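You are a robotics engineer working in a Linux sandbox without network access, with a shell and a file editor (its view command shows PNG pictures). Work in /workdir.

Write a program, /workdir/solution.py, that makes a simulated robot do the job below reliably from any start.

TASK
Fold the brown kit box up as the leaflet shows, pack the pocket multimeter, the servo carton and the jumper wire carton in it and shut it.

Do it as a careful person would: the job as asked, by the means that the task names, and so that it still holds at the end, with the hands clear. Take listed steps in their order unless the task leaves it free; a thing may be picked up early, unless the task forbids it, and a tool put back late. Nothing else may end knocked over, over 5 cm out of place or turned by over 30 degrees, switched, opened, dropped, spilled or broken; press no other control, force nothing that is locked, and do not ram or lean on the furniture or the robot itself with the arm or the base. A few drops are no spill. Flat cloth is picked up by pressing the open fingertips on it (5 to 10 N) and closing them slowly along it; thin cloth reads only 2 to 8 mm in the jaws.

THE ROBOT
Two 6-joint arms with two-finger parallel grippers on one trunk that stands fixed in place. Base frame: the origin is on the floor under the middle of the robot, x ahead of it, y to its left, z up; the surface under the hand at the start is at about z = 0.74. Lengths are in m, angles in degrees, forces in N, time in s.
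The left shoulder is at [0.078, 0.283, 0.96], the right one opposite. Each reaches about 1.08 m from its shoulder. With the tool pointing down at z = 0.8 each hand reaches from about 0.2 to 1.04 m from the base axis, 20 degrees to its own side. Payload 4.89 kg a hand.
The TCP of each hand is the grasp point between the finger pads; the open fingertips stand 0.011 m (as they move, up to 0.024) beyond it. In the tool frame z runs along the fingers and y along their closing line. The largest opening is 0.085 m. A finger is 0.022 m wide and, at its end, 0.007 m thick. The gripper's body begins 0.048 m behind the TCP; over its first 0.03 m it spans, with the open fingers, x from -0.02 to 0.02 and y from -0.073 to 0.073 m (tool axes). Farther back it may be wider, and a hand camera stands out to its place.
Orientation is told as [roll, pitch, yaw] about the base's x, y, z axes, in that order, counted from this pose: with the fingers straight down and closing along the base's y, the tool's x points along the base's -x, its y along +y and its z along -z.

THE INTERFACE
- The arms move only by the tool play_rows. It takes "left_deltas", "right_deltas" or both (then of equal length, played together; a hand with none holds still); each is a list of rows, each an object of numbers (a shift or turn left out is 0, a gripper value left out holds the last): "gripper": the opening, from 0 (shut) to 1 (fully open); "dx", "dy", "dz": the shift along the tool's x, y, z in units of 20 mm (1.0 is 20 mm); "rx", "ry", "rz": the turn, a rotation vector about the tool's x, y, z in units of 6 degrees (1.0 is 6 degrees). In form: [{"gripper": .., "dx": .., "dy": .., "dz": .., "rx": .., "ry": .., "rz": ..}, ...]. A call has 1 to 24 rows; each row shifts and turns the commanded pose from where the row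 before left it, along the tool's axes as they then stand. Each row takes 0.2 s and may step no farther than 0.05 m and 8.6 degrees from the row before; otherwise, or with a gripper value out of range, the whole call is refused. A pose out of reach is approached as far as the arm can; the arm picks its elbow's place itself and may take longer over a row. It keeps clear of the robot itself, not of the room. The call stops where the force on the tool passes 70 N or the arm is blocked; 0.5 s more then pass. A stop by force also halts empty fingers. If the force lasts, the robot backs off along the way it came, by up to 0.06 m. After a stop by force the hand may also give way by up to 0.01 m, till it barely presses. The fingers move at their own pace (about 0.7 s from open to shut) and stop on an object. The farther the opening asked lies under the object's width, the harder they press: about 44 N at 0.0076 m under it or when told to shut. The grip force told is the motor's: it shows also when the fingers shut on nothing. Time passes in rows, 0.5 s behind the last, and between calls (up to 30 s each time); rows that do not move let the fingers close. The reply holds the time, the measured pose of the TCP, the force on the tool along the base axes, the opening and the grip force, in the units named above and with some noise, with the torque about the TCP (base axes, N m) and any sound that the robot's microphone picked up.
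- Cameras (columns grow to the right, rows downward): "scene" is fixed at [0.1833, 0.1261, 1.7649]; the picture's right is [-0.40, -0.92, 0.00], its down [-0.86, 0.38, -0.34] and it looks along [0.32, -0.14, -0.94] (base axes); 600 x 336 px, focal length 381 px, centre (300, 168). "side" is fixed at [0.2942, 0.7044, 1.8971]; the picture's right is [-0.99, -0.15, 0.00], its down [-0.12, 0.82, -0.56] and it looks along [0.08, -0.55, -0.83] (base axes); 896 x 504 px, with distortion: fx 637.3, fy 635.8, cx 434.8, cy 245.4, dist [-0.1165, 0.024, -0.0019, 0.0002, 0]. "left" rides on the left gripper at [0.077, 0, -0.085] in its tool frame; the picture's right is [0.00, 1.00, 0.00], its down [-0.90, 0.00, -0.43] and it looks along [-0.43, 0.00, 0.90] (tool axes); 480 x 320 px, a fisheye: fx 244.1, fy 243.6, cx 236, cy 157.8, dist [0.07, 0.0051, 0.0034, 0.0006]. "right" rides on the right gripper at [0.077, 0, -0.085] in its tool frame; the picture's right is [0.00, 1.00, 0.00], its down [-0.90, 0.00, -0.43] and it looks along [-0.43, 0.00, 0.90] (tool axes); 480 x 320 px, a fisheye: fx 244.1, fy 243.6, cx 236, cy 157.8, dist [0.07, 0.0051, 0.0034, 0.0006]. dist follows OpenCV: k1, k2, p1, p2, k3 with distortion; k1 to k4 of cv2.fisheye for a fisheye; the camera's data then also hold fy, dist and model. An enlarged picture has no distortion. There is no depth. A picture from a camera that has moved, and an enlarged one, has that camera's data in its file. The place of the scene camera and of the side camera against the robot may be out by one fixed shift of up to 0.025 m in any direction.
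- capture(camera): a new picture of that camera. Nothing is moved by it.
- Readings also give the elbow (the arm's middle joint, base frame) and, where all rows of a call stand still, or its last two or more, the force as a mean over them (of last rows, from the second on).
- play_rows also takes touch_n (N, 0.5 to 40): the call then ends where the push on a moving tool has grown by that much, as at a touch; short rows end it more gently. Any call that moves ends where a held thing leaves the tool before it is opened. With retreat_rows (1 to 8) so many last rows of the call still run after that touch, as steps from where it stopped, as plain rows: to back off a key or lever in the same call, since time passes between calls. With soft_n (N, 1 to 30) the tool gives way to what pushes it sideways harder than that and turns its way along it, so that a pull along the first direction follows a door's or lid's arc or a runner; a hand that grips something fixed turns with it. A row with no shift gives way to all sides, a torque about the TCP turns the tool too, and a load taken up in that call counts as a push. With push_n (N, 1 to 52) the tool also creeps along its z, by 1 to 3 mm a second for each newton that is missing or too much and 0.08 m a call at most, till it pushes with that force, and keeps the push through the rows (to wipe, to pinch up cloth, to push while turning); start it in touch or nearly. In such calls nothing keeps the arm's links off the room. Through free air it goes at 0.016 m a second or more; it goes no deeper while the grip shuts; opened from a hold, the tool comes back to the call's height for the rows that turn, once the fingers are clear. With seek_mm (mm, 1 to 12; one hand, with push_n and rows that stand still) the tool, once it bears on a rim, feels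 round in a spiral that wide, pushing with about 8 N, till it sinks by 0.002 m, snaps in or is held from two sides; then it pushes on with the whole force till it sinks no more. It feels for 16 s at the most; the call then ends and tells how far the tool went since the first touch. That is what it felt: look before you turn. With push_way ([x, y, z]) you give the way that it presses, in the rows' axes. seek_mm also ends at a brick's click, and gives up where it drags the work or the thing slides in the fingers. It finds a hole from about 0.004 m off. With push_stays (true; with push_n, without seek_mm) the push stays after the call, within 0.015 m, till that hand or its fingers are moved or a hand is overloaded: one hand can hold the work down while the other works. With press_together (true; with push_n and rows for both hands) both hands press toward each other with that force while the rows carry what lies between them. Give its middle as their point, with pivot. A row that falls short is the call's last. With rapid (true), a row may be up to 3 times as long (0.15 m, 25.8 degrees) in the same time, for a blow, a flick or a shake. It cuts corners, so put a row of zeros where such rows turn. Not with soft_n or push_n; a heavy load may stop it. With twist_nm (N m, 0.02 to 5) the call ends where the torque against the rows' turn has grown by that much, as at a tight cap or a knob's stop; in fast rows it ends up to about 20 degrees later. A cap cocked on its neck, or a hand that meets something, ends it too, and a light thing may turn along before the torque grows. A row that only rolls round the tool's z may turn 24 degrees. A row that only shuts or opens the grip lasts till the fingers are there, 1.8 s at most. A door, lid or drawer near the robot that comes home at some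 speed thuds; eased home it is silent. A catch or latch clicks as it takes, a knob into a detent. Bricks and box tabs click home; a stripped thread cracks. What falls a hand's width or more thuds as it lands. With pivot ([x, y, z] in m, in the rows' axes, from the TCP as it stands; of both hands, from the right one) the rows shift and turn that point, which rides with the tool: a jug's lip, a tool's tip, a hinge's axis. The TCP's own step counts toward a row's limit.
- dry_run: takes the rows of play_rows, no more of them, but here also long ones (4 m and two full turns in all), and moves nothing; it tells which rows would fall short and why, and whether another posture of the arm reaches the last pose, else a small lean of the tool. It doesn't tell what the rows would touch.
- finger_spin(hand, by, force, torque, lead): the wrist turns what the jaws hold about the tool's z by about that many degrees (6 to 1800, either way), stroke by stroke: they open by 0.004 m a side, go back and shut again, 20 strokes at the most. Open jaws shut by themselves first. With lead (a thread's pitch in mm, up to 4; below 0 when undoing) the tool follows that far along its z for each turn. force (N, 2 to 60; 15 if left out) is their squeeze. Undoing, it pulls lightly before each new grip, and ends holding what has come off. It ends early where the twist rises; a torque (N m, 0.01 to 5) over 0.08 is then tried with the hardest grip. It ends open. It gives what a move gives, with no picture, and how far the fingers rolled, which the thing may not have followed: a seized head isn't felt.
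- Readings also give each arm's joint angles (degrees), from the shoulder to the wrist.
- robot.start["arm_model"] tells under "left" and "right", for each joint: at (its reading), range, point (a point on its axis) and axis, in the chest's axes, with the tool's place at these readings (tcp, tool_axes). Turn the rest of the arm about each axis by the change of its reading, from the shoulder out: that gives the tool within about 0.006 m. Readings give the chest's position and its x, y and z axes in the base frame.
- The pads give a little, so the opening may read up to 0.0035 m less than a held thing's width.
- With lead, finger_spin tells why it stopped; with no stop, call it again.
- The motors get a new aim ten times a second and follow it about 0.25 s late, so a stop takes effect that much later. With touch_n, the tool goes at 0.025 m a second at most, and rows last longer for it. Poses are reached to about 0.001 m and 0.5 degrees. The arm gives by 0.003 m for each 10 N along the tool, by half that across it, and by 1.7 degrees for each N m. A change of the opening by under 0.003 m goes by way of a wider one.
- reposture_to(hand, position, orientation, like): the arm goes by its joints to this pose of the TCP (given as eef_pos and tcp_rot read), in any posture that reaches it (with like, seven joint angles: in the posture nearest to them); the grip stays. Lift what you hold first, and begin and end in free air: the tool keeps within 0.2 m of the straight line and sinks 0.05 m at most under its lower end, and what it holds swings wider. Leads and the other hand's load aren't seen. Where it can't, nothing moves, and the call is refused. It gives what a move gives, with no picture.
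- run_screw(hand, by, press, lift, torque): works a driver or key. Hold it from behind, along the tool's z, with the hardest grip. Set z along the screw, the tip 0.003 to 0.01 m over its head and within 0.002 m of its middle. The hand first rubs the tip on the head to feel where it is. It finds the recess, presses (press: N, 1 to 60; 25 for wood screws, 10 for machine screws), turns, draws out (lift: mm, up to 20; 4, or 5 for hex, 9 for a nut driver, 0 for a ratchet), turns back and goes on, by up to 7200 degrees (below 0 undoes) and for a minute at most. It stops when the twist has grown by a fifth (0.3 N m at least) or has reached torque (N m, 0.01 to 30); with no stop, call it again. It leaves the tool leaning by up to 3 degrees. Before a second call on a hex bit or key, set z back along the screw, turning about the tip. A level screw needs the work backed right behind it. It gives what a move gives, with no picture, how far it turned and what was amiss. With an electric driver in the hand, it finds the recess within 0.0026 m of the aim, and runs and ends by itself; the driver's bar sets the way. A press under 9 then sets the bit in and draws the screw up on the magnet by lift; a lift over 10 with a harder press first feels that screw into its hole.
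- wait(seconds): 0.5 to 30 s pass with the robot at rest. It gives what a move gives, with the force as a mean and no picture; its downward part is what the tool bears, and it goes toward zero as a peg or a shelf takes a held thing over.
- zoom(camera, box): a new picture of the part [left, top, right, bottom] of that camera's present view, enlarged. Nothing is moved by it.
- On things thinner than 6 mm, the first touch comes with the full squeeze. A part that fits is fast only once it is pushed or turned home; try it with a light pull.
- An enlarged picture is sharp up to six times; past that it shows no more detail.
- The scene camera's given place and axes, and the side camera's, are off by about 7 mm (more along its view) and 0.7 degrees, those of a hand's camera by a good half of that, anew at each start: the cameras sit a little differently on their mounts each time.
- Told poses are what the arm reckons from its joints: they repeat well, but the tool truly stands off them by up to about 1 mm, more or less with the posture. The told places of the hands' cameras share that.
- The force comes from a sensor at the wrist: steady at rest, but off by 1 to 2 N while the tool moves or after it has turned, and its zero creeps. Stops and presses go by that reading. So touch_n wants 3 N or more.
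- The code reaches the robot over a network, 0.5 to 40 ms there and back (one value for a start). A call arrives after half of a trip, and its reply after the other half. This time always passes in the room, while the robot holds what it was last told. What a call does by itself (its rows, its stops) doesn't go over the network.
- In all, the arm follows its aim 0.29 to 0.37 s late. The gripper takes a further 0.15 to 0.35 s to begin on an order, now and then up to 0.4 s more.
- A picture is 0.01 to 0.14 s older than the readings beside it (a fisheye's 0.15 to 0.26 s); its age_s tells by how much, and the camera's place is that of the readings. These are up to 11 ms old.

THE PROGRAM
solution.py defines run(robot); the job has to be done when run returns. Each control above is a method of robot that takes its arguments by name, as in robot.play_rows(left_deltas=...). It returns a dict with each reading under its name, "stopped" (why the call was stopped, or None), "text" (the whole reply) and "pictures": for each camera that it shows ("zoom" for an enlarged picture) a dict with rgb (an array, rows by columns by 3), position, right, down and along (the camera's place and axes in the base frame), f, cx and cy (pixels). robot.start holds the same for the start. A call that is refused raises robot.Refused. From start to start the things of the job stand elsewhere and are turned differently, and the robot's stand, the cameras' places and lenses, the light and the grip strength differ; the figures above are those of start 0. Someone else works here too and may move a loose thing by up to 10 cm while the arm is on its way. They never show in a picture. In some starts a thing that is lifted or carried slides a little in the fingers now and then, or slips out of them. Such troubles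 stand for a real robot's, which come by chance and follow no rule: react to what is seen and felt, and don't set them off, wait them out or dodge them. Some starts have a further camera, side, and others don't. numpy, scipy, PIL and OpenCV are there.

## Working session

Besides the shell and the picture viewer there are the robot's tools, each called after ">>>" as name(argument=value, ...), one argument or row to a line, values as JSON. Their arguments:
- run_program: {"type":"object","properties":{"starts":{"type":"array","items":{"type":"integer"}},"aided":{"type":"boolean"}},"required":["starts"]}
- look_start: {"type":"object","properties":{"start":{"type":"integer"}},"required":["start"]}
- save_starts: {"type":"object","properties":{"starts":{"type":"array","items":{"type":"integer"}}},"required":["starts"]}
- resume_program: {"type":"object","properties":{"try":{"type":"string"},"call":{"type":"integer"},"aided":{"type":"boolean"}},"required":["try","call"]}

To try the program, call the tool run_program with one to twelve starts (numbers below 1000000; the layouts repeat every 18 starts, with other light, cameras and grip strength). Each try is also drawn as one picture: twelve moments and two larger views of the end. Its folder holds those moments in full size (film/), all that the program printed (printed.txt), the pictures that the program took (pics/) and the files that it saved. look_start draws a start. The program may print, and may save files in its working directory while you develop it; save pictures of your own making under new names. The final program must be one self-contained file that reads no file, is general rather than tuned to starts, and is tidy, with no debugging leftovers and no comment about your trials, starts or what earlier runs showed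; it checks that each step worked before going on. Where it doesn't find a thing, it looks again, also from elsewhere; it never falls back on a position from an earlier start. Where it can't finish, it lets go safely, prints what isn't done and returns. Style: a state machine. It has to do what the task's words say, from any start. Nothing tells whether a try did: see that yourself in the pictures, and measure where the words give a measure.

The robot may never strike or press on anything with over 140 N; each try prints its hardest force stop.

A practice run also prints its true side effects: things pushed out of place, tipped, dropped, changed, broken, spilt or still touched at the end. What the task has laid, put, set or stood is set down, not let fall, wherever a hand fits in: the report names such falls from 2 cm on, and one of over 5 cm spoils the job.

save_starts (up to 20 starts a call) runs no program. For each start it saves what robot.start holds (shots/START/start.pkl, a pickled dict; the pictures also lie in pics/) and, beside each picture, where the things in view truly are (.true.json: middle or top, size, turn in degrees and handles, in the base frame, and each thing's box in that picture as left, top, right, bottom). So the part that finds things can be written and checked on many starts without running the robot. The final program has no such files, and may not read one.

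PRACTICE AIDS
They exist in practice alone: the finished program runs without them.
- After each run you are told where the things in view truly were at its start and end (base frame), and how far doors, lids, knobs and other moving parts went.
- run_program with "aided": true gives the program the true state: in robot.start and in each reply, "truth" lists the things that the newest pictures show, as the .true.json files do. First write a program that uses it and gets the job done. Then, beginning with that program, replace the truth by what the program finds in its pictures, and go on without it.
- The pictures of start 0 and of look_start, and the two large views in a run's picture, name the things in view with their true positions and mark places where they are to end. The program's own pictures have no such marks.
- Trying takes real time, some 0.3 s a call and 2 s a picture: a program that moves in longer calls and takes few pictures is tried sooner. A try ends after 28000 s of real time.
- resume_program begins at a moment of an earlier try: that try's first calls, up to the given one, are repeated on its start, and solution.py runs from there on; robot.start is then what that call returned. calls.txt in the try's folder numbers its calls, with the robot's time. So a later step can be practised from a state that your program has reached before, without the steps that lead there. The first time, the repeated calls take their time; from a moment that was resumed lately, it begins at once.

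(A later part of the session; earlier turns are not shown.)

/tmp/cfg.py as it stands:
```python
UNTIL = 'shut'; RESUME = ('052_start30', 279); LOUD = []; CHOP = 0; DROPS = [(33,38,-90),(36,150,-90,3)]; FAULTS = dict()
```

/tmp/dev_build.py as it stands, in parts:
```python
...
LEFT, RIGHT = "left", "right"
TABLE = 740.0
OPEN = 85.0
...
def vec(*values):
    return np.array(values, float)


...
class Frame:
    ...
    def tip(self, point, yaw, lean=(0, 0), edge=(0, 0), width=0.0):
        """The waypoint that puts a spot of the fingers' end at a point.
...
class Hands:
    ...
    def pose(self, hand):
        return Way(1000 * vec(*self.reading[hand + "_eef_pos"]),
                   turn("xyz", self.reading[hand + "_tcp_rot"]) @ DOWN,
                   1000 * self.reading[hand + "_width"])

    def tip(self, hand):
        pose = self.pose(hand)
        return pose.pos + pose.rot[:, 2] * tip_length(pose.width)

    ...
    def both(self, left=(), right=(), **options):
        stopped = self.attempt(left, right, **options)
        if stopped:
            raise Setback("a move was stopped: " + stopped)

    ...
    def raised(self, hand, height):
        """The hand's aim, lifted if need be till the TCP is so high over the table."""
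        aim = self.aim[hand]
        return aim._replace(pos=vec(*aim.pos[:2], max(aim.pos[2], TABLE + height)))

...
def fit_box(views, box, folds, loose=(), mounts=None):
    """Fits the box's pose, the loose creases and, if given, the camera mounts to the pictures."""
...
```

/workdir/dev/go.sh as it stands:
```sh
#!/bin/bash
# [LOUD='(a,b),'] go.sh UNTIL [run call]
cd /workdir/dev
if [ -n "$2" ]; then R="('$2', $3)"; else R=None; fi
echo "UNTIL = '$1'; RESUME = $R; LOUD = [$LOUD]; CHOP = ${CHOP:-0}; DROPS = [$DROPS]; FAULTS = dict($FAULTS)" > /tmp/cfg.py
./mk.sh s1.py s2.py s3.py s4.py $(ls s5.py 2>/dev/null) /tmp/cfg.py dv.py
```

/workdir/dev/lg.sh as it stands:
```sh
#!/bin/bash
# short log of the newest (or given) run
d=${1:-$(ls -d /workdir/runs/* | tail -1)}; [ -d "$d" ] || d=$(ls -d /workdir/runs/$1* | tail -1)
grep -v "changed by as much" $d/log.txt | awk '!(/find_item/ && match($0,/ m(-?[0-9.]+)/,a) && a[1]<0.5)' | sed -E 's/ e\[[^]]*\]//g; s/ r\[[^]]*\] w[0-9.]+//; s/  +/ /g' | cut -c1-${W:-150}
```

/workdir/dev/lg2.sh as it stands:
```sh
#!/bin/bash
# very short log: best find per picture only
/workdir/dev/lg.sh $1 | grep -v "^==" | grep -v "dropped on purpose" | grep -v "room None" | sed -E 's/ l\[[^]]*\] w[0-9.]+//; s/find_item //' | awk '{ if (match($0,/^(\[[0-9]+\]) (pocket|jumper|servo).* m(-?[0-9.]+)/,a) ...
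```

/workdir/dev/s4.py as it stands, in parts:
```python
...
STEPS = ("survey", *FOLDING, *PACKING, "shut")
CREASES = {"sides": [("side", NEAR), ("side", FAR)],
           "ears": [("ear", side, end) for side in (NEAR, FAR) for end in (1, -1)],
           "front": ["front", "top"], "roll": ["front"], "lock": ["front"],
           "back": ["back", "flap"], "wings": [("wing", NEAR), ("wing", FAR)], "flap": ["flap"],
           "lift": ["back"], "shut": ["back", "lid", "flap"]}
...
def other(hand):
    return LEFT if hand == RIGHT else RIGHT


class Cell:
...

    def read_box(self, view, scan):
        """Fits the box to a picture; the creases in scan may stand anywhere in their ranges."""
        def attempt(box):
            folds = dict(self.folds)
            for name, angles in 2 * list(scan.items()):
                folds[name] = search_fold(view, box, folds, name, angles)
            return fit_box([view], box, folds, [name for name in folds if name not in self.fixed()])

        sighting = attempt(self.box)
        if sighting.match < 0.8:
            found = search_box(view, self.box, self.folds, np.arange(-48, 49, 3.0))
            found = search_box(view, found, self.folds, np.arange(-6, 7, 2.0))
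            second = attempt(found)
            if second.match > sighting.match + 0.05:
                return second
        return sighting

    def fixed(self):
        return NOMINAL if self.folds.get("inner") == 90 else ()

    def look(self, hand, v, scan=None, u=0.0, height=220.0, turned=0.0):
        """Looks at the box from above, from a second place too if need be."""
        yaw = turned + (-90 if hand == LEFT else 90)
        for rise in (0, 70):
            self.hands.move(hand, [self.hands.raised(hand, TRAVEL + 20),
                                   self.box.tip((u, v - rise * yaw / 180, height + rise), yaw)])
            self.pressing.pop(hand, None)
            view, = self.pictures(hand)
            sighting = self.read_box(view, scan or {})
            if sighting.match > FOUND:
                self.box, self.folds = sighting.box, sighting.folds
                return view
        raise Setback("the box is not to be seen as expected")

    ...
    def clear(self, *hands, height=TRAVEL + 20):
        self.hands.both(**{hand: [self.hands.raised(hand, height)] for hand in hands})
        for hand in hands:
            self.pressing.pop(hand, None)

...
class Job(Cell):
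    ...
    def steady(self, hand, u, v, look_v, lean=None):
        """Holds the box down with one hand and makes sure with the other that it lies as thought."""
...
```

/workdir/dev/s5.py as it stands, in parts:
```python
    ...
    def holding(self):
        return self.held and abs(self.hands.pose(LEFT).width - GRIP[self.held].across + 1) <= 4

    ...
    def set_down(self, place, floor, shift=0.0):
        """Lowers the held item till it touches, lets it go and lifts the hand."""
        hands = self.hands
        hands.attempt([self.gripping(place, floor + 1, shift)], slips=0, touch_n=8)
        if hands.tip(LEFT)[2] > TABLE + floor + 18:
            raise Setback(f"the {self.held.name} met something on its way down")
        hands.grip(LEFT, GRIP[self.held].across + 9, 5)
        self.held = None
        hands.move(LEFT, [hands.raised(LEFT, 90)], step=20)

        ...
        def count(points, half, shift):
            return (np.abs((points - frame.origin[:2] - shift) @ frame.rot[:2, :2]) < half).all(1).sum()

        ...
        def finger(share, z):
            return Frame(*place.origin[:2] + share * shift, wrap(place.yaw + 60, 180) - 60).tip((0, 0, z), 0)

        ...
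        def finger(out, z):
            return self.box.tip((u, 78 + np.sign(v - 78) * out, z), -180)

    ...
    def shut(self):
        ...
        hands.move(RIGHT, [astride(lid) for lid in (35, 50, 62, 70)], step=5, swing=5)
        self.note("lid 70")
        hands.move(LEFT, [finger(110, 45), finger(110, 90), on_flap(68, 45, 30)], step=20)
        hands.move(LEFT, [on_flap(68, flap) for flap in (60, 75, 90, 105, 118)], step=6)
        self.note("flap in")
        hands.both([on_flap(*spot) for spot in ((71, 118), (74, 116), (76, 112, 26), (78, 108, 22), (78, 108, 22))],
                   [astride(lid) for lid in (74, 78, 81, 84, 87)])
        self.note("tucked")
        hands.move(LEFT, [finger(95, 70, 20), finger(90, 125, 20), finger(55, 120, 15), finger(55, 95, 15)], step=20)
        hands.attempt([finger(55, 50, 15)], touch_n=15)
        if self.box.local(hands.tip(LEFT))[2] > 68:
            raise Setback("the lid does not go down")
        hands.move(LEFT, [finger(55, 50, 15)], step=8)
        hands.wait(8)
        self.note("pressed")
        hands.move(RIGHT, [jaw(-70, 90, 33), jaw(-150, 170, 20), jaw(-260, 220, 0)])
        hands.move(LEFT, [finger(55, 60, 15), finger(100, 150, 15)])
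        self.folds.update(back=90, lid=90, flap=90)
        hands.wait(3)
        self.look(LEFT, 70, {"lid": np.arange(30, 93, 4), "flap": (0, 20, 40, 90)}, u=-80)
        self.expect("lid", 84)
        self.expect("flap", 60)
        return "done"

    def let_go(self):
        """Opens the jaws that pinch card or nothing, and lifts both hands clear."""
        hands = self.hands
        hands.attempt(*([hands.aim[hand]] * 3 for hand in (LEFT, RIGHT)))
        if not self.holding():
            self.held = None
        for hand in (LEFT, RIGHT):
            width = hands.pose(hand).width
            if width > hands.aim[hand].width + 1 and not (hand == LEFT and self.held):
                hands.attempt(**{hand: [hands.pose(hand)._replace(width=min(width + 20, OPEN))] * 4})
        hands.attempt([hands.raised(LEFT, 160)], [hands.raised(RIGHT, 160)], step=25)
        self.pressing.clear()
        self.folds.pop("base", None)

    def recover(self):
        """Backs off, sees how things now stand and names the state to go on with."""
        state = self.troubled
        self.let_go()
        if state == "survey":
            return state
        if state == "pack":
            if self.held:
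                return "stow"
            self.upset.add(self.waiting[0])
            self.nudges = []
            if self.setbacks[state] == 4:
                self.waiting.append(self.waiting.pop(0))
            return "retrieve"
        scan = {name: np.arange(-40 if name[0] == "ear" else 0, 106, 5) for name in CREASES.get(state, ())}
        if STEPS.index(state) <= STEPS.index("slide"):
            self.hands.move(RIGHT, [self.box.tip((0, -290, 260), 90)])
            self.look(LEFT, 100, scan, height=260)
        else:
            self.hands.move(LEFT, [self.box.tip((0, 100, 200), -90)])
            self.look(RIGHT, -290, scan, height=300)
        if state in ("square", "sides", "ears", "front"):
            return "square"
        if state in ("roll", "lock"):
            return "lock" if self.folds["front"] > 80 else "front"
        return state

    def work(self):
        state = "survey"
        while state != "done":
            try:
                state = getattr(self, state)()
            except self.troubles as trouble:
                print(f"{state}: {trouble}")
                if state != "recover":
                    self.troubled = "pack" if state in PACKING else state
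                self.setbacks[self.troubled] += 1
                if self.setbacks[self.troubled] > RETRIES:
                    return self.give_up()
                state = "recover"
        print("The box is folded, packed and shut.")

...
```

>>> resume_program(
  try="052_start30",
  call=279,
  aided=true,
)

```text
start 30: the program ran to its end; ended at 666 s after 66 calls; force stops 0; side effects: home servo was dropped, not set down; servo carton was let fall 5 cm into its place; picture: runs/066_start30/film.png
truly, at the start (base frame, m): brown kit box middle [0.407, -0.177, 0.741], turned 156.0 degrees; pocket multimeter middle [0.524, 0.15, 0.748], turned -77.0 degrees; brown kit box inside top [0.406, -0.178, 0.743], turned 156.0 degrees; servo carton middle [0.34, 0.07, 0.75], turned 100.0 degrees; jumper wire carton middle [0.542, 0.041, 0.748], turned 3.0 degrees; box leaflet middle [0.717, -0.174, 0.873], turned -92.0 degrees; brown kit box left back ear middle [0.478, -0.324, 0.741], turned to 0.0 degrees (shut 90.0, open 0.0); brown kit box left lid wing middle [0.427, -0.415, 0.741], turned to 0.0 degrees (shut 90.0, open 0.0); brown kit box left side middle [0.521, -0.228, 0.741], turned to 0.0 degrees (shut 90.0, open 0.0); yellow patch plug middle [0.45, 0.228, 0.746], turned -90.0 degrees; brown kit box left front ear middle [0.565, -0.13, 0.741], turned to -0.0 degrees (shut 90.0, open 0.0); brown kit box back wall middle [0.364, -0.273, 0.741], turned to -0.0 degrees (shut 90.0, open 0.0); brown kit box lid middle [0.323, -0.365, 0.741], turned to -0.0 degrees (shut 90.0, open 0.0); yellow patch plug middle [0.45, 0.318, 0.746], turned -90.0 degrees; brown kit box inner wall middle [0.472, -0.03, 0.741], turned to -0.0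 degrees (shut 90.0, open 0.0); brown kit box wall top middle [0.461, -0.055, 0.741], turned to -0.0 degrees (shut 90.0, open 0.0)
truly, at the end (base frame, m): brown kit box middle [0.425, -0.112, 0.741], turned 180.0 degrees; pocket multimeter middle [0.38, -0.134, 0.751], turned 180.0 degrees; brown kit box inside top [0.424, -0.114, 0.743], turned 180.0 degrees; servo carton middle [0.46, -0.078, 0.753], turned 0.0 degrees; jumper wire carton middle [0.466, -0.142, 0.751], turned 0.0 degrees; brown kit box lid flap middle [0.423, -0.351, 0.884], turned to 59.1 degrees (shut 90.0, open 0.0); brown kit box lid middle [0.424, -0.293, 0.818], turned to 0.0 degrees (shut 90.0, open 0.0); brown kit box wall top middle [0.425, -0.034, 0.79], turned to 88.5 degrees (shut 90.0, open 0.0); brown kit box right lid wing middle [0.328, -0.283, 0.834], turned to 93.8 degrees (shut 90.0, open 0.0); brown kit box left lid wing middle [0.519, -0.284, 0.834], turned to 94.7 degrees (shut 90.0, open 0.0); brown kit box inner wall middle [0.425, -0.038, 0.766], turned to 90.6 degrees (shut 90.0, open 0.0); brown kit box front wall middle [0.425, -0.031, 0.766], turned to 89.4 degrees (shut 90.0, open 0.0); brown kit box right side middle [0.323, -0.112, 0.766], turned to 90.1 degrees (shut 90.0, open 0.0); brown kit box right front ear middle [0.353, -0.034, 0.765], turned to 89.6 degrees (shut 90.0, open 0.0); brown kit box left side middle [0.526, -0.113, 0.766], turned to 90.1 degrees (shut 90.0, open 0.0); brown kit box right back ear middle [0.35, -0.191, 0.765], turned to 88.4 degrees (shut 90.0, open 0.0)
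truly, parts that move: brown kit box left back ear turns from 90 (shut) to 0 (open) degrees: 0 at the start, 0 to 86.2 on the way, 86.1 at the end; brown kit box left lid wing turns from 90 (shut) to 0 (open) degrees: 0 at the start, 0 to 94.7 on the way, 94.7 at the end; brown kit box left side turns from 90 (shut) to 0 (open) degrees: 0 at the start, 0 to 90.1 on the way, 90.1 at the end; brown kit box left front ear turns from 90 (shut) to 0 (open) degrees: -0 at the start, -0 to -0 on the way, -0 at the end; brown kit box back wall turns from 90 (shut) to 0 (open) degrees: -0 at the start, -0 to 38.3 on the way, 37.7 at the end; brown kit box lid turns from 90 (shut) to 0 (open) degrees: -0 at the start, -0 to 0.1 on the way, 0 at the end; brown kit box inner wall turns from 90 (shut) to 0 (open) degrees: -0 at the start, -0 to 90.6 on the way, 90.6 at the end; brown kit box wall top turns from 90 (shut) to 0 (open) degrees: -0 at the start, -0 to 88.5 on the way, 88.5 at the end
stow: dropped on purpose
stow: dropped on purpose
```

```bash
cd /workdir; cp dev/final_v1.py solution.py; dev/lg2.sh | grep "DROP\|held\|room\|SETB"
```

```text
DROP servo (33, 38, -90) -> [33.7 37.8 13. ] yaw -3.0 tilt 0
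[294] room [-2.6 9.7] 
DROP servo (36, 150, -90, 3) -> [ 36.3 149.2 10. ] yaw -1.0 tilt 0
[338] find_held servo [36.9 31.5] -0 m0.85 err [-0.5 0.7] z74 -0.2 TILT 1
```

```bash
cd /workdir/dev
FAULTS='sides=[8.5],ears=[5.6],front=[5.6],roll=[3.6],lock=[2],slide=[5.5],back=[18.5],wings=[10.7],flap=[5.5],lift=[11.5],shut=[3.6]' ./go.sh done
```

```text
(no output)
```

>>> run_program(
  starts=[5],
  aided=true,
)

```text
start 5: the program ran to its end; ended at 743 s after 395 calls; force stops 2, the hardest at 70 N; side effects: none; picture: runs/067_start5/film.png
truly, at the start (base frame, m): brown kit box middle [0.377, -0.204, 0.741], turned -161.0 degrees; pocket multimeter middle [0.279, 0.069, 0.748], turned 25.0 degrees; brown kit box inside top [0.378, -0.206, 0.743], turned -161.0 degrees; servo carton middle [0.275, 0.176, 0.75], turned 152.0 degrees; jumper wire carton middle [0.49, 0.107, 0.748], turned 42.0 degrees; wiring chart middle [0.697, 0.485, 0.915], turned -90.0 degrees; box leaflet middle [0.676, -0.122, 0.873], turned -85.0 degrees; brown kit box left lid wing middle [0.553, -0.365, 0.741], turned to 0.0 degrees (shut 90.0, open 0.0); brown kit box left back ear middle [0.529, -0.264, 0.741], turned to 0.0 degrees (shut 90.0, open 0.0); yellow patch plug middle [0.4, 0.228, 0.746], turned -90.0 degrees; yellow patch plug middle [0.4, 0.318, 0.746], turned -90.0 degrees; brown kit box lid middle [0.443, -0.399, 0.741], turned to 0.0 degrees (shut 90.0, open 0.0); brown kit box left side middle [0.496, -0.164, 0.741], turned to 0.0 degrees (shut 90.0, open 0.0); brown kit box lid flap middle [0.474, -0.49, 0.741], turned to 0.0 degrees (shut 90.0, open 0.0); blue patch plug middle [0.4, 0.373, 0.746], turned -90.0 degrees; brown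 kit box back wall middle [0.411, -0.304, 0.741], turned to -0.0 degrees (shut 90.0, open 0.0)
truly, at the end (base frame, m): brown kit box middle [0.359, -0.246, 0.741], turned -144.0 degrees; pocket multimeter middle [0.274, 0.09, 0.748], turned 16.0 degrees; brown kit box inside top [0.36, -0.248, 0.743], turned -144.0 degrees; servo carton middle [0.275, 0.176, 0.75], turned 152.0 degrees; jumper wire carton middle [0.49, 0.107, 0.748], turned 42.0 degrees; brown kit box lid flap middle [0.527, -0.474, 0.828], turned to 19.9 degrees (shut 90.0, open 0.0); brown kit box wall top middle [0.312, -0.183, 0.79], turned to 87.2 degrees (shut 90.0, open 0.0); brown kit box inner wall middle [0.314, -0.186, 0.766], turned to 91.9 degrees (shut 90.0, open 0.0); brown kit box lid middle [0.476, -0.405, 0.787], turned to -0.3 degrees (shut 90.0, open 0.0); brown kit box front wall middle [0.31, -0.181, 0.766], turned to 89.4 degrees (shut 90.0, open 0.0); brown kit box right side middle [0.277, -0.307, 0.766], turned to 90.0 degrees (shut 90.0, open 0.0); brown kit box left side middle [0.44, -0.186, 0.766], turned to 89.8 degrees (shut 90.0, open 0.0); brown kit box right back ear middle [0.346, -0.355, 0.765], turned to 87.1 degrees (shut 90.0, open 0.0); brown kit box left back ear middle [0.467, -0.267, 0.766], turned to 85.3 degrees (shut 90.0, open 0.0); brown kit box right front ear middle [0.254, -0.226, 0.766], turned to 89.6 degrees (shut 90.0, open 0.0); brown kit box left front ear middle [0.37, -0.14, 0.766], turned to 89.6 degrees (shut 90.0, open 0.0)
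truly, parts that move: brown kit box left lid wing turns from 90 (shut) to 0 (open) degrees: 0 at the start, 0 to 1.4 on the way, 1.2 at the end; brown kit box left back ear turns from 90 (shut) to 0 (open) degrees: 0 at the start, -54.7 to 167.7 on the way, 85.3 at the end; brown kit box lid turns from 90 (shut) to 0 (open) degrees: 0 at the start, -2 to 11.2 on the way, -0.3 at the end; brown kit box left side turns from 90 (shut) to 0 (open) degrees: 0 at the start, 0 to 153.5 on the way, 89.8 at the end; brown kit box lid flap turns from 90 (shut) to 0 (open) degrees: 0 at the start, 0 to 41.7 on the way, 19.9 at the end; brown kit box back wall turns from 90 (shut) to 0 (open) degrees: -0 at the start, -4.8 to 56.8 on the way, 22.3 at the end; brown kit box right side turns from 90 (shut) to 0 (open) degrees: 0 at the start, 0 to 157.5 on the way, 90 at the end; brown kit box right back ear turns from 90 (shut) to 0 (open) degrees: 0 at the start, -67.9 to 171.5 on the way, 87.1 at the end
sides: FAULT
ears: FAULT
front: FAULT
roll: FAULT
lock: FAULT
roll: a move was stopped: stopped in row 3 (right hand): the force on the tool passed its limit at 70 N (the readings are from after the stop); the commanded pose is now the measured one
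roll: a move was stopped: stopped in row 3 (right hand): the force on the tool passed its limit at 70 N (the readings are from after the stop); the commanded pose is now the measured one
slide: FAULT
back: FAULT
recover: the box is not to be seen as expected
back: the flap is not between the fingers
back: the flap is not between the fingers
back: the flap is not between the fingers
back: the flap is not between the fingers
back: the flap is not between the fingers
back: the flap is not between the fingers
Not done: folding the box, from the step 'back' on; packing the pocket multimeter; packing the jumper wire carton; packing the servo carton; shutting the box.
```

```bash
cd /workdir; cp dev/final_v1.py solution.py; W=170 dev/lg.sh | grep -v "find_\|room" | head -90
```

```text
== survey call=0 t=0.0
== square call=13 t=13.5
[20] l box 377,-206,5.7 m0.93 err [-1.5 2. ] 0.3 
[27] l box 374,-199,-0.5 m0.92 err [-0.9 1.9] 0.5 
== sides call=27 t=46.8
[32] l box 374,-199,-0.4 m0.93 err [-1.4 1.7] 0.4 
[37] SETBACK FAULT l[-128.5 19.5 38.7] w0.0 sideN=70
== recover call=37 t=66.4
[43] l box 386,-200,-2.4 m0.80 err [3.1 1.3] 0.4 sideN=49/35 sideF=22/0
== square call=43 t=75.5
[50] l box 379,-198,-0.5 m0.93 err [-0.2 1.4] 0.5 
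== sides call=50 t=89.1
[55] l box 380,-199,-0.3 m0.92 err [-1.2 1.6] 0.3 
[65] l box 380,-199,-0.5 m0.88 err [-0.5 1.6] 0.5 sideN=95/94 earNf=-38/-38
[75] l box 381,-198,-0.3 m0.89 err [-1.2 1.4] 0.3 sideF=91/91 earFf=-28/-28
== ears call=75 t=162.3
[80] l box 381,-199,-0.2 m0.83 err [-1.1 1.5] 0.2 
[82] SETBACK FAULT l[ 31.5 -106.1 15.7] w72.5 lid=4 back=-5 earFb=61 sideF=95
== recover call=82 t=174.7
[89] l box 371,-189,0.7 m0.88 err [-2.1 1.7] 0.3 earNf=-39/-38 earNb=-37 earFf=-28/-28 earFb=1
== square call=89 t=183.8
== sides call=89 t=183.8
== ears call=89 t=183.8
[94] l box 372,-189,0.7 m0.82 err [-2.5 1.8] 0.3 earFb=5/32
[100] l box 371,-189,0.7 m0.85 err [-2.3 2. ] 0.3 earFb=86/86
[105] l box 372,-190,0.7 m0.82 err [-1.7 1.5] 0.3 
[111] l box 379,-187,-0.8 m0.93 err [-1.9 1.4] -0.2 earNb=90/88
[116] l box 378,-188,-0.8 m0.87 err [-0.7 1.7] -0.2 
[122] l box 379,-188,-0.8 m0.79 err [-2. 1.6] -0.2 earNf=86/85
[128] l box 379,-188,-0.8 m0.84 err [-2. 1.6] -0.2 earFf=86/87
== front call=128 t=256.7
[133] SETBACK FAULT l[ -0.3 158.7 48.4] w0.0 inner=22 top=8 front=26
== recover call=133 t=268.2
[139] l box 378,-218,-0.9 m0.88 err [-1.2 1.6] -0.1 front=19/8 top=-8/1 inner=0/12
== square call=139 t=275.8
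[146] l box 375,-204,-0.2 m0.86 err [-1.1 2.4] 0.2 inner=0/12
== sides call=146 t=290.4
== ears call=146 t=290.4
== front call=146 t=290.4
[151] l box 376,-204,-0.2 m0.89 err [-1.7 2.4] 0.2 
[159] l box 376,-203,-0.1 m0.92 err [-1.9 1. ] 0.1 front=51/50 top=48/46
== roll call=159 t=320.3
 NOTE 162 ['stopped in row 13 (left hand): the held thing left the tool; the commanded pose is now the measured one']
 NOTE 163 ['stopped in row 5 (left hand): the held thing left the tool; the commanded pose is now the measured one']
[164] SETBACK FAULT l[ 0.3 65.1 38.5] w30.0 top=84 inner=24 front=88 earFf=90 earNf=90
== recover call=164 t=333.3
 NOTE 166 ['stopped in row 3 (left hand): the held thing left the tool; the commanded pose is now the measured one']
[171] l box 379,-217,-0.3 m0.81 err [ -3. -17.2] 0.3 front=98/51 top=57/48 inner=40/14
== lock call=171 t=344.4
[172] SETBACK FAULT l[ -3. 114.1 258.3] w0.0 
== recover call=172 t=347.4
[178] l box 378,-216,-0.2 m0.83 err [ -2.2 -18.4] 0.2 front=77/51 inner=40/14
== front call=178 t=354.1
== roll call=178 t=354.1
[183] l box 378,-227,-0.1 m0.75 err [-1.9 -6.8] 0.1 front=67/51 inner=40/14
 NOTE 186 ['stopped in row 17 (left hand): the held thing left the tool; the commanded pose is now the measured one']
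 NOTE 187 ['stopped in row 10 (left hand): the held thing left the tool; the commanded pose is now the measured one']
 NOTE 188 ['stopped in row 4 (left hand): the held thing left the tool; the commanded pose is now the measured one']
 NOTE 191 ['stopped in row 3 (right hand): the force on the tool passed its limit at 70 N (the readings are from after the stop); the commanded pose is now the measured o
[191] SETBACK a move was stopped: stopped in row 3 (right hand): the force on the tool passed its limit l[-0.1 67. 11.2] w23.2 inner=64 front=89 top=96 earNf=90
== recover call=191 t=382.1
[198] l box 378,-226,-0.3 m0.90 err [ -1.6 -10.2] 0.3 front=66/51
== front call=198 t=393.1
== roll call=198 t=393.1
[203] l box 378,-229,-0.1 m0.97 err [-1.7 -7.3] 0.1 front=62/51
 NOTE 209 ['stopped in row 3 (right hand): the force on the tool passed its limit at 70 N (the readings are from after the stop); the commanded pose is now the measured o
[209] SETBACK a move was stopped: stopped in row 3 (right hand): the force on the tool passed its limit l[ 1.3 66.6 11.8] w21.6 inner=72 front=89 top=90
== recover call=209 t=416.4
[216] l box 378,-230,-0.3 m0.86 err [ -1.2 -12.3] 0.3 front=69/51
== front call=216 t=428.5
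== roll call=216 t=428.5
[221] l box 378,-236,-0.2 m0.97 err [-1.2 -6.4] 0.2 front=63/51
 FORCE 229 right [-8.7 15.4 56.1]
== lock call=230 t=458.7
 NOTE 233 ['heard: click, click']
[239] l box 381,-242,-0.1 m0.94 err [-3.1 2.7] 0.1 
== slide call=239 t=475.9
[244] SETBACK FAULT l[ -0.5 153.4 20.6] w9.6 
== recover call=244 t=487.2
[251] l box 379,-169,-0.3 m0.97 err [-2.1 2.6] 0.3 
== slide call=251 t=496.4
[260] l box 383,-76,-0.1 m0.93 err [-3.6 2.8] 0.1 
== back call=260 t=512.5
[265] r box 380,-73,0.1 m1.00 err [-0.7 -0. ] -0.1 
[280] SETBACK FAULT l[ 0.8 -17.4 9. ] w0.0 flap=24 back=57 lid=9
== recover call=280 t=548.1
[287] r box 220,20,16.6 m0.19 err [ -25.7 -216.5] 72.4 back=1/37 flap=20/15
[290] r box 417,-12,-38.4 m0.36 err [ 41.9 -229.6] 128.4 back=2/23 flap=21/10
[290] SETBACK the box is not to be seen as expected l[ -0. 98.7 199.8] w0.0 
== recover call=290 t=563.1
```

```bash
cd /workdir/dev; python3 - <<'EOF'
s4 = open('s4.py').read(); s5 = open('s5.py').read(); dv = open('dv.py').read()
def sub(t, a, b):
    assert t.count(a) == 1, (t.count(a), a)
    return t.replace(a, b)
s4 = sub(s4, '''    def read_box(self, view, scan):
        """Fits the box to a picture; the creases in scan may stand anywhere in their ranges."""''',
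'''    def read_box(self, view, scan, earlier=()):
        """Fits the box to pictures; the creases in scan may stand anywhere in their ranges."""''')
s4 = sub(s4, 'return fit_box([view], box, folds, [name for name in folds if name not in self.fixed()])',
 'loose = [name for name in folds if name not in self.fixed()]\n            return fit_box([view, *earlier], box, folds, loose)')
s4 = sub(s4, 'height=220.0, turned=0.0):', 'height=220.0, turned=0.0, earlier=()):')
s4 = sub(s4, 'sighting = self.read_box(view, scan or {})', 'sighting = self.read_box(view, scan or {}, earlier)')
s4 = sub(s4, '"roll": ["front"], "lock": ["front"],', '"roll": ["front", "top"], "lock": ["front", "top"],')
s4 = sub(s4, '''        hands = self.hands
        self.steady(LEFT, 0, -190, -270)
''', '''        hands = self.hands
        if self.folds.get("back", 0) > 10:
            return "wings"
        self.steady(LEFT, 0, -190, -270)
''')
a = s5.index('    def let_go(self):'); b = s5.index('    def work(self):')
s5 = s5[:a] + '''    def let_go(self):
        """Frees the card and lifts the hands clear. A hand that holds the box down goes last."""
        hands, eased = self.hands, {}
        for hand, aim in hands.aim.items():
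            press = vec(0, 0, 7 if hand in self.pressing else 0)
            eased[hand] = [aim._replace(pos=hands.pose(hand).pos - press)] * 3
        hands.attempt(**eased)
        if not self.holding():
            self.held = None
        for hand in sorted(eased, key=lambda hand: hand in self.pressing):
            width = hands.pose(hand).width
            if width > hands.aim[hand].width + 0.6 and not (hand == LEFT and self.held):
                hands.attempt(**{hand: [hands.aim[hand]._replace(width=min(width + 30, OPEN))] * 4})
            hands.attempt(**{hand: [hands.raised(hand, max(160, hands.aim[hand].pos[2] - TABLE + 40))]}, step=25)
        self.pressing.clear()
        self.folds.pop("base", None)

    def review(self, state):
        """Sees the box from both ends: first the one that a state left alone, then the other."""
        ends = [(RIGHT, -290), (LEFT, 100)]
        if STEPS.index(state) > STEPS.index("slide"):
            ends.reverse()
        scan = {name: np.arange(-40 if name[0] == "ear" else 0, 106, 5) for name in CREASES.get(state, ())}
        self.hands.both(**{hand: [self.box.tip((0, v, 280), 90 if hand == RIGHT else -90)] for hand, v in ends})
        first = self.look(*ends[0], scan, height=280)
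        self.look(*ends[1], scan, height=280, earlier=[first])

    def recover(self):
        """Backs off, sees how things now stand and names the state to go on with."""
        state = self.troubled
        self.let_go()
        if state == "survey":
            return state
        if state == "pack":
            if self.held:
                return "stow"
            self.upset.add(self.waiting[0])
            self.nudges = []
            if self.setbacks[state] == 4:
                self.waiting.append(self.waiting.pop(0))
            return "retrieve"
        self.review(state)
        if state in ("square", "sides", "ears", "front"):
            return "square"
        if state in ("roll", "lock"):
            return "lock" if self.folds["front"] > 80 else "front"
        if state == "lift" and self.folds["back"] > 26:
            return "pack"
        return "shut" if state == "shut" else "slide"

''' + s5[b:]
dv = sub(dv, "def read_box(self, view, scan):\n        s = super().read_box(view, scan);", "def read_box(self, view, scan, earlier=()):\n        s = super().read_box(view, scan, earlier);")
open('s4.py', 'w').write(s4); open('s5.py', 'w').write(s5); open('dv.py', 'w').write(dv)
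EOF
FAULTS='sides=[8.5],ears=[5.6],front=[5.6],roll=[3.6],lock=[2],slide=[5.5],back=[18.5],wings=[10.7],flap=[5.5],lift=[11.5],shut=[3.6]' ./go.sh done
```

```text
(no output)
```

>>> run_program(
  starts=[5],
  aided=true,
)

```text
start 5: the program ran to its end; ended at 962 s after 540 calls; force stops 0; side effects: none; picture: runs/068_start5/film.png
truly, at the start (base frame, m): brown kit box middle [0.377, -0.204, 0.741], turned -161.0 degrees; pocket multimeter middle [0.279, 0.069, 0.748], turned 25.0 degrees; brown kit box inside top [0.378, -0.206, 0.743], turned -161.0 degrees; servo carton middle [0.275, 0.176, 0.75], turned 152.0 degrees; jumper wire carton middle [0.49, 0.107, 0.748], turned 42.0 degrees; wiring chart middle [0.697, 0.485, 0.915], turned -90.0 degrees; box leaflet middle [0.676, -0.122, 0.873], turned -85.0 degrees; brown kit box left lid wing middle [0.553, -0.365, 0.741], turned to 0.0 degrees (shut 90.0, open 0.0); brown kit box left back ear middle [0.529, -0.264, 0.741], turned to 0.0 degrees (shut 90.0, open 0.0); yellow patch plug middle [0.4, 0.228, 0.746], turned -90.0 degrees; yellow patch plug middle [0.4, 0.318, 0.746], turned -90.0 degrees; brown kit box lid middle [0.443, -0.399, 0.741], turned to 0.0 degrees (shut 90.0, open 0.0); brown kit box left side middle [0.496, -0.164, 0.741], turned to 0.0 degrees (shut 90.0, open 0.0); brown kit box lid flap middle [0.474, -0.49, 0.741], turned to 0.0 degrees (shut 90.0, open 0.0); blue patch plug middle [0.4, 0.373, 0.746], turned -90.0 degrees; brown kit box back wall middle [0.411, -0.304, 0.741], turned to -0.0 degrees (shut 90.0, open 0.0)
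truly, at the end (base frame, m): brown kit box middle [0.386, -0.075, 0.741], turned 180.0 degrees; pocket multimeter middle [0.342, -0.099, 0.751], turned 0.0 degrees; brown kit box inside top [0.386, -0.077, 0.743], turned 180.0 degrees; servo carton middle [0.427, -0.039, 0.753], turned 179.0 degrees; jumper wire carton middle [0.427, -0.108, 0.751], turned 179.0 degrees; brown kit box wall top middle [0.386, 0.003, 0.79], turned to 87.6 degrees (shut 90.0, open 0.0); brown kit box right front ear middle [0.314, 0.003, 0.766], turned to 89.6 degrees (shut 90.0, open 0.0); brown kit box lid middle [0.386, -0.083, 0.787], turned to 94.7 degrees (shut 90.0, open 0.0); brown kit box right lid wing middle [0.29, -0.08, 0.768], turned to 94.1 degrees (shut 90.0, open 0.0); brown kit box right side middle [0.284, -0.075, 0.766], turned to 89.9 degrees (shut 90.0, open 0.0); brown kit box inner wall middle [0.386, -0.001, 0.766], turned to 91.8 degrees (shut 90.0, open 0.0); brown kit box front wall middle [0.386, 0.006, 0.766], turned to 89.4 degrees (shut 90.0, open 0.0); brown kit box lid flap middle [0.386, -0.005, 0.764], turned to 84.8 degrees (shut 90.0, open 0.0); brown kit box right back ear middle [0.311, -0.154, 0.765], turned to 89.4 degrees (shut 90.0, open 0.0); brown kit box left front ear middle [0.459, 0.003, 0.766], turned to 89.6 degrees (shut 90.0, open 0.0); brown kit box back wall middle [0.385, -0.158, 0.766], turned to 87.5 degrees (shut 90.0, open 0.0)
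truly, parts that move: brown kit box left lid wing turns from 90 (shut) to 0 (open) degrees: 0 at the start, 0 to 158.2 on the way, 93.3 at the end; brown kit box left back ear turns from 90 (shut) to 0 (open) degrees: 0 at the start, -58.1 to 167.4 on the way, 89.4 at the end; brown kit box lid turns from 90 (shut) to 0 (open) degrees: 0 at the start, -4.2 to 94.7 on the way, 94.7 at the end; brown kit box left side turns from 90 (shut) to 0 (open) degrees: 0 at the start, 0 to 154.5 on the way, 89.9 at the end; brown kit box lid flap turns from 90 (shut) to 0 (open) degrees: 0 at the start, 0 to 112.1 on the way, 84.8 at the end; brown kit box back wall turns from 90 (shut) to 0 (open) degrees: -0 at the start, -4.9 to 90.5 on the way, 87.5 at the end; brown kit box right side turns from 90 (shut) to 0 (open) degrees: 0 at the start, 0 to 155.2 on the way, 89.9 at the end; brown kit box right back ear turns from 90 (shut) to 0 (open) degrees: 0 at the start, -60.5 to 168.4 on the way, 89.4 at the end
sides: FAULT
ears: FAULT
front: FAULT
roll: FAULT
lock: FAULT
slide: FAULT
back: FAULT
wings: FAULT
flap: FAULT
lift: FAULT
stow: a move was stopped: stopped in row 7 (left hand): the held thing left the tool; the commanded pose is now the measured one
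shut: FAULT
The box is folded, packed and shut.
```

```bash
cd /workdir; cp dev/final_v1.py solution.py; cat > dev/lg3.sh <<'EOF'
#!/bin/bash
# setbacks, the looks of each recovery and the state chosen
W=150 /workdir/dev/lg.sh $1 | grep -v "find_\|room\|left the tool" | awk '/SETBACK|FORCE/{print; next} /^== recover/{r=1; next} /^==/{if(r) print; r=0; next} r'
EOF
chmod +x dev/lg3.sh; dev/lg3.sh | head -70
```

```text
[37] SETBACK FAULT l[-126.9 18.8 39.2] w0.0 sideN=71
[44] r box 378,-198,0.2 m0.99 err [-0.4 -0.5] -0.2 sideN=38/35 sideF=1/0
[47] l box 379,-199,0.0 m0.99 err [-1. -0.3] -0.0 sideN=38/35 sideF=0/0
== square call=47 t=77.5
[79] SETBACK FAULT l[ 31.4 -105.6 16. ] w72.5 lid=4 back=-5 earFb=62
[87] r box 379,-199,0.1 m0.99 err [-0.5 -0.3] -0.1 earNf=-35/-33 earNb=-34 earFf=-30/-30 earFb=21
[90] l box 380,-199,0.0 m0.97 err [-0.8 -0.2] -0.0 earNf=-34/-33 earNb=-33 earFf=-32/-30 earFb=25
== square call=90 t=177.6
[134] SETBACK FAULT l[ 0.2 158.8 47.9] w0.0 inner=23 top=9 front=25
[141] r box 387,-201,-0.9 m1.00 err [-0.7 -0.3] -0.1 front=0/8 top=0/-0 inner=0/12
[144] l box 387,-201,-1.0 m0.95 err [-1. -0.1] -0.0 front=14/8 top=6/-0 inner=0/12
== square call=144 t=271.9
[168] SETBACK FAULT l[-0.1 66.2 39.5] w30.7 top=83 inner=21 front=90 earFf=91 earNf=91
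[176] r box 378,-201,-0.3 m1.00 err [-0.8 -0.2] 0.3 front=55/52 top=55/48 inner=40/14
[179] l box 378,-201,-0.3 m0.93 err [-1.1 -0.2] 0.3 front=55/52 top=20/48 inner=40/14
== front call=179 t=343.7
[203] SETBACK FAULT l[-0.2 79.7 11. ] w9.2 inner=109 front=90 top=71
[211] r box 379,-199,-0.0 m1.00 err [-0.2 -0.1] 0.0 front=55/90 top=55/77 inner=40/102
[214] l box 379,-199,-0.1 m0.90 err [-0.4 0.2] 0.1 front=90/90 top=55/77 inner=40/102
== lock call=214 t=413.4
[235] SETBACK FAULT l[ 0.1 134.5 20. ] w9.6 
[243] r box 381,-145,-0.1 m1.00 err [-0.5 -1.3] 0.1 
[246] l box 381,-145,-0.2 m0.81 err [-1. -1.] 0.2 
== slide call=246 t=469.3
[275] SETBACK FAULT l[ 0.9 -17.2 9.1] w0.0 flap=24 back=56 lid=9
[283] l box 383,-77,-0.4 m0.88 err [-1.5 2.1] 0.4 back=13 flap=15/20
[286] r box 382,-77,-0.4 m0.93 err [-0.1 1.6] 0.4 back=15 flap=19/20
== slide call=286 t=535.1
[300] SETBACK FAULT l[-106.9 -189.7 32.3] w0.0 wingN=95
[307] l box 384,-77,-0.5 m0.91 err [-1.1 1.8] 0.5 wingN=0/48 wingF=0/0
[310] r box 383,-77,-0.4 m0.95 err [-0. 1.5] 0.4 wingN=52/48 wingF=1/0
== slide call=310 t=573.2
[351] SETBACK FAULT l[ -19.4 -175.1 9.1] w0.0 flap=49
[358] l box 385,-77,-0.6 m0.92 err [-1.5 2.1] 0.6 flap=20/23
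[361] r box 384,-77,-0.5 m0.87 err [-0.2 2. ] 0.5 flap=31/23
== slide call=361 t=680.4
[390] SETBACK FAULT l[ -0.3 -16.6 9.3] w0.0 flap=47 back=57 lid=8
[398] l box 386,-78,-0.6 m0.93 err [-1.2 2.2] 0.6 back=12
[401] r box 385,-78,-0.5 m0.89 err [-0. 2.1] 0.5 back=14
== slide call=401 t=742.2
== retrieve call=481 t=857.2
[509] SETBACK FAULT l[-0.1 93.1 24.1] w0.0 
[516] l box 387,-80,-0.3 m0.80 err [-0.9 1.6] 0.3 back=36 lid=0/0 flap=55/54
[519] r box 387,-79,-0.2 m0.83 err [-1.1 1.5] 0.2 back=39 lid=1/0 flap=30/54
== shut call=519 t=913.2
```

```bash
cd /workdir; sed -n '/== shut call=519/,$p' runs/068_start5/log.txt | cut -c1-200; grep -h "pressed" runs/06[13]*/log.txt runs/052*/log.txt | cut -c1-130; grep -n "^== shut" runs/068_start5/log.txt
```

```text
== shut call=519 t=913.2
[522] r box 386,-73,-0.3 m0.87 err [-0.2 -5.4] 0.3 flap=30/54
[526] lid 70 l[-0.4 93.  23.9] e[-0.4 -0.1  0.3] w0.0 r[  1.5 -60.1  51.2] e[ 1.4 -1.   0.9] w60.7 back=90 lid=66 earFb=90 earNb=90
[528] flap in l[ 0.1 70.  74.8] e[ 0.1  0.8 -0.4] w0.0 r[  1.2 -60.6  51.5] e[ 1.1 -1.4  1. ] w61.2 flap=108 back=85 lid=73
[529] tucked l[-0.2 78.5 55. ] e[-0.2  0.9 -0.7] w0.0 r[  1.2 -59.1  39.6] e[ 1.2 -1.7  1.2] w60.7 flap=91 lid=87
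   NOTE 530 ['stopped in row 4 (right hand): the held thing left the tool; the commanded pose is now the measured one']
[534] pressed l[-0.4 65.6 47.4] e[-0.5 -0.   0.2] w0.0 r[ -0.2 -57.3  38.3] e[-0.2  0.1 -0. ] w60.4 flap=85 lid=95
[540] l box 388,-78,-0.4 m0.94 err [-1.6  2.5] 0.4 lid=89/95 flap=90/85
[463] pressed l[ 0.8 64.9 51.9] e[ 0.8 -0.7  4.7] w0.0 r[ -1.4 -58.4  38.2] e[-1.3 -1.1 -0.1] w60.1 flap=86 lid=93
[563] pressed l[ 0.5 65.2 52. ] e[ 0.5 -0.3  4.8] w0.0 r[ -0.7 -57.9  38.3] e[-0.7 -0.6 -0. ] w60.1 flap=86 lid=93
[303] pressed l[-0.  65.8 52.3] e[-0.1  0.1  5.1] w0.0 r[  0.2 -56.3  39.1] e[0.2 1.  0.8] w60.4 back=87 flap=86 lid=93
[294] pressed l[ 0.3 64.4 47.9] e[ 0.3 -1.1  0.7] w0.0 r[  0.1 -56.3  39. ] e[0.  1.  0.6] w60.5 flap=85 lid=94
[287] pressed l[ 0.4 65.4 52.3] e[ 0.3 -0.1  5.1] w0.0 r[ -0.8 -57.2  39. ] e[-0.8  0.2  0.7] w60.5 flap=87 lid=93
[301] pressed l[ 0.3 65.  52. ] e[ 0.3 -0.6  4.8] w0.0 r[ -0.8 -57.3  39.2] e[-0.8  0.   0.9] w59.9 flap=87 lid=93
[310] pressed l[-0.  65.4 51.7] e[-0.  -0.3  4.5] w0.0 r[ -1.7 -58.7  38.5] e[-1.6 -1.4  0.2] w60.1 flap=86 lid=93
[295] pressed l[ 0.1 64.7 52.1] e[ 0.  -0.7  4.8] w0.0 r[  0.2 -57.7  38.8] e[-0.1 -0.   0.1] w60.5 flap=85 lid=93
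174:== shut call=504 t=891.7
180:== shut call=519 t=913.2
```

```bash
cd /workdir/dev; python3 - <<'EOF'
s5 = open('s5.py').read()
s5 = s5.replace('finger(55, 120, 15), finger(55, 95, 15)', 'finger(58, 120, 15), finger(58, 95, 15)').replace('finger(55, 50, 15)', 'finger(58, 50, 15)').replace('finger(55, 60, 15)', 'finger(58, 60, 15)')
open('s5.py', 'w').write(s5)
EOF
grep -n "finger(5" s5.py | cut -c1-140; FAULTS='shut=[5.7,8.5,9.5]' ./go.sh done 068_start5 504
```

```text
145:            self.hands.move(LEFT, [finger(5, top + 6)])
146:            self.hands.attempt([finger(5, top - 14), finger(22, top - 14), finger(60, top)], touch_n=12)
281:        hands.move(LEFT, [finger(95, 70, 20), finger(90, 125, 20), finger(58, 120, 15), finger(58, 95, 15)], step=20)
282:        hands.attempt([finger(58, 50, 15)], touch_n=15)
285:        hands.move(LEFT, [finger(58, 50, 15)], step=8)
289:        hands.move(LEFT, [finger(58, 60, 15), finger(100, 150, 15)])
```

>>> resume_program(
  try="068_start5",
  call=504,
  aided=true,
)

```text
start 5: the program ran to its end; ended at 1082 s after 135 calls; force stops 1, the hardest at 82 N; side effects: none; picture: runs/069_start5/film.png
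truly, at the start (base frame, m): brown kit box middle [0.377, -0.204, 0.741], turned -161.0 degrees; pocket multimeter middle [0.279, 0.069, 0.748], turned 25.0 degrees; brown kit box inside top [0.378, -0.206, 0.743], turned -161.0 degrees; servo carton middle [0.275, 0.176, 0.75], turned 152.0 degrees; jumper wire carton middle [0.49, 0.107, 0.748], turned 42.0 degrees; wiring chart middle [0.697, 0.485, 0.915], turned -90.0 degrees; box leaflet middle [0.676, -0.122, 0.873], turned -85.0 degrees; brown kit box left lid wing middle [0.553, -0.365, 0.741], turned to 0.0 degrees (shut 90.0, open 0.0); brown kit box left back ear middle [0.529, -0.264, 0.741], turned to 0.0 degrees (shut 90.0, open 0.0); yellow patch plug middle [0.4, 0.228, 0.746], turned -90.0 degrees; yellow patch plug middle [0.4, 0.318, 0.746], turned -90.0 degrees; brown kit box lid middle [0.443, -0.399, 0.741], turned to 0.0 degrees (shut 90.0, open 0.0); brown kit box left side middle [0.496, -0.164, 0.741], turned to 0.0 degrees (shut 90.0, open 0.0); brown kit box lid flap middle [0.474, -0.49, 0.741], turned to 0.0 degrees (shut 90.0, open 0.0); blue patch plug middle [0.4, 0.373, 0.746], turned -90.0 degrees; brown kit box back wall middle [0.411, -0.304, 0.741], turned to -0.0 degrees (shut 90.0, open 0.0)
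truly, at the end (base frame, m): brown kit box middle [0.389, -0.092, 0.741], turned 179.0 degrees; pocket multimeter middle [0.344, -0.113, 0.751], turned -1.0 degrees; brown kit box inside top [0.389, -0.094, 0.743], turned 179.0 degrees; servo carton middle [0.43, -0.055, 0.753], turned 178.0 degrees; jumper wire carton middle [0.429, -0.124, 0.751], turned 178.0 degrees; brown kit box wall top middle [0.391, -0.013, 0.79], turned to 87.2 degrees (shut 90.0, open 0.0); brown kit box lid middle [0.389, -0.099, 0.786], turned to 94.9 degrees (shut 90.0, open 0.0); brown kit box inner wall middle [0.391, -0.017, 0.766], turned to 91.9 degrees (shut 90.0, open 0.0); brown kit box front wall middle [0.391, -0.01, 0.766], turned to 89.4 degrees (shut 90.0, open 0.0); brown kit box lid flap middle [0.39, -0.022, 0.763], turned to 84.7 degrees (shut 90.0, open 0.0); brown kit box right front ear middle [0.318, -0.012, 0.766], turned to 89.6 degrees (shut 90.0, open 0.0); brown kit box left front ear middle [0.463, -0.015, 0.766], turned to 89.6 degrees (shut 90.0, open 0.0); brown kit box right lid wing middle [0.293, -0.095, 0.768], turned to 92.8 degrees (shut 90.0, open 0.0); brown kit box left lid wing middle [0.485, -0.099, 0.768], turned to 91.8 degrees (shut 90.0, open 0.0); brown kit box right side middle [0.287, -0.09, 0.766], turned to 89.9 degrees (shut 90.0, open 0.0); brown kit box left side middle [0.49, -0.094, 0.766], turned to 89.9 degrees (shut 90.0, open 0.0)
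truly, parts that move: brown kit box left lid wing turns from 90 (shut) to 0 (open) degrees: 0 at the start, 0 to 158.2 on the way, 91.8 at the end; brown kit box left back ear turns from 90 (shut) to 0 (open) degrees: 0 at the start, -58.1 to 167.4 on the way, 89.4 at the end; brown kit box lid turns from 90 (shut) to 0 (open) degrees: 0 at the start, -4.2 to 95 on the way, 94.9 at the end; brown kit box left side turns from 90 (shut) to 0 (open) degrees: 0 at the start, 0 to 154.5 on the way, 89.9 at the end; brown kit box lid flap turns from 90 (shut) to 0 (open) degrees: 0 at the start, 0 to 112.1 on the way, 84.7 at the end; brown kit box back wall turns from 90 (shut) to 0 (open) degrees: -0 at the start, -4.9 to 90.5 on the way, 87.5 at the end; brown kit box right side turns from 90 (shut) to 0 (open) degrees: 0 at the start, 0 to 155.2 on the way, 89.9 at the end; brown kit box right back ear turns from 90 (shut) to 0 (open) degrees: 0 at the start, -60.5 to 168.4 on the way, 89.4 at the end
shut: FAULT
shut: FAULT
shut: FAULT
shut: a move was stopped: stopped in row 12 (right hand): the force on the tool passed its limit at 82 N (the readings are from after the stop); the commanded pose is now the measured one
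shut: the box is not to be seen as expected
shut: the box is not to be seen as expected
shut: the box is not to be seen as expected
shut: the box is not to be seen as expected
Not done: shutting the box.
```

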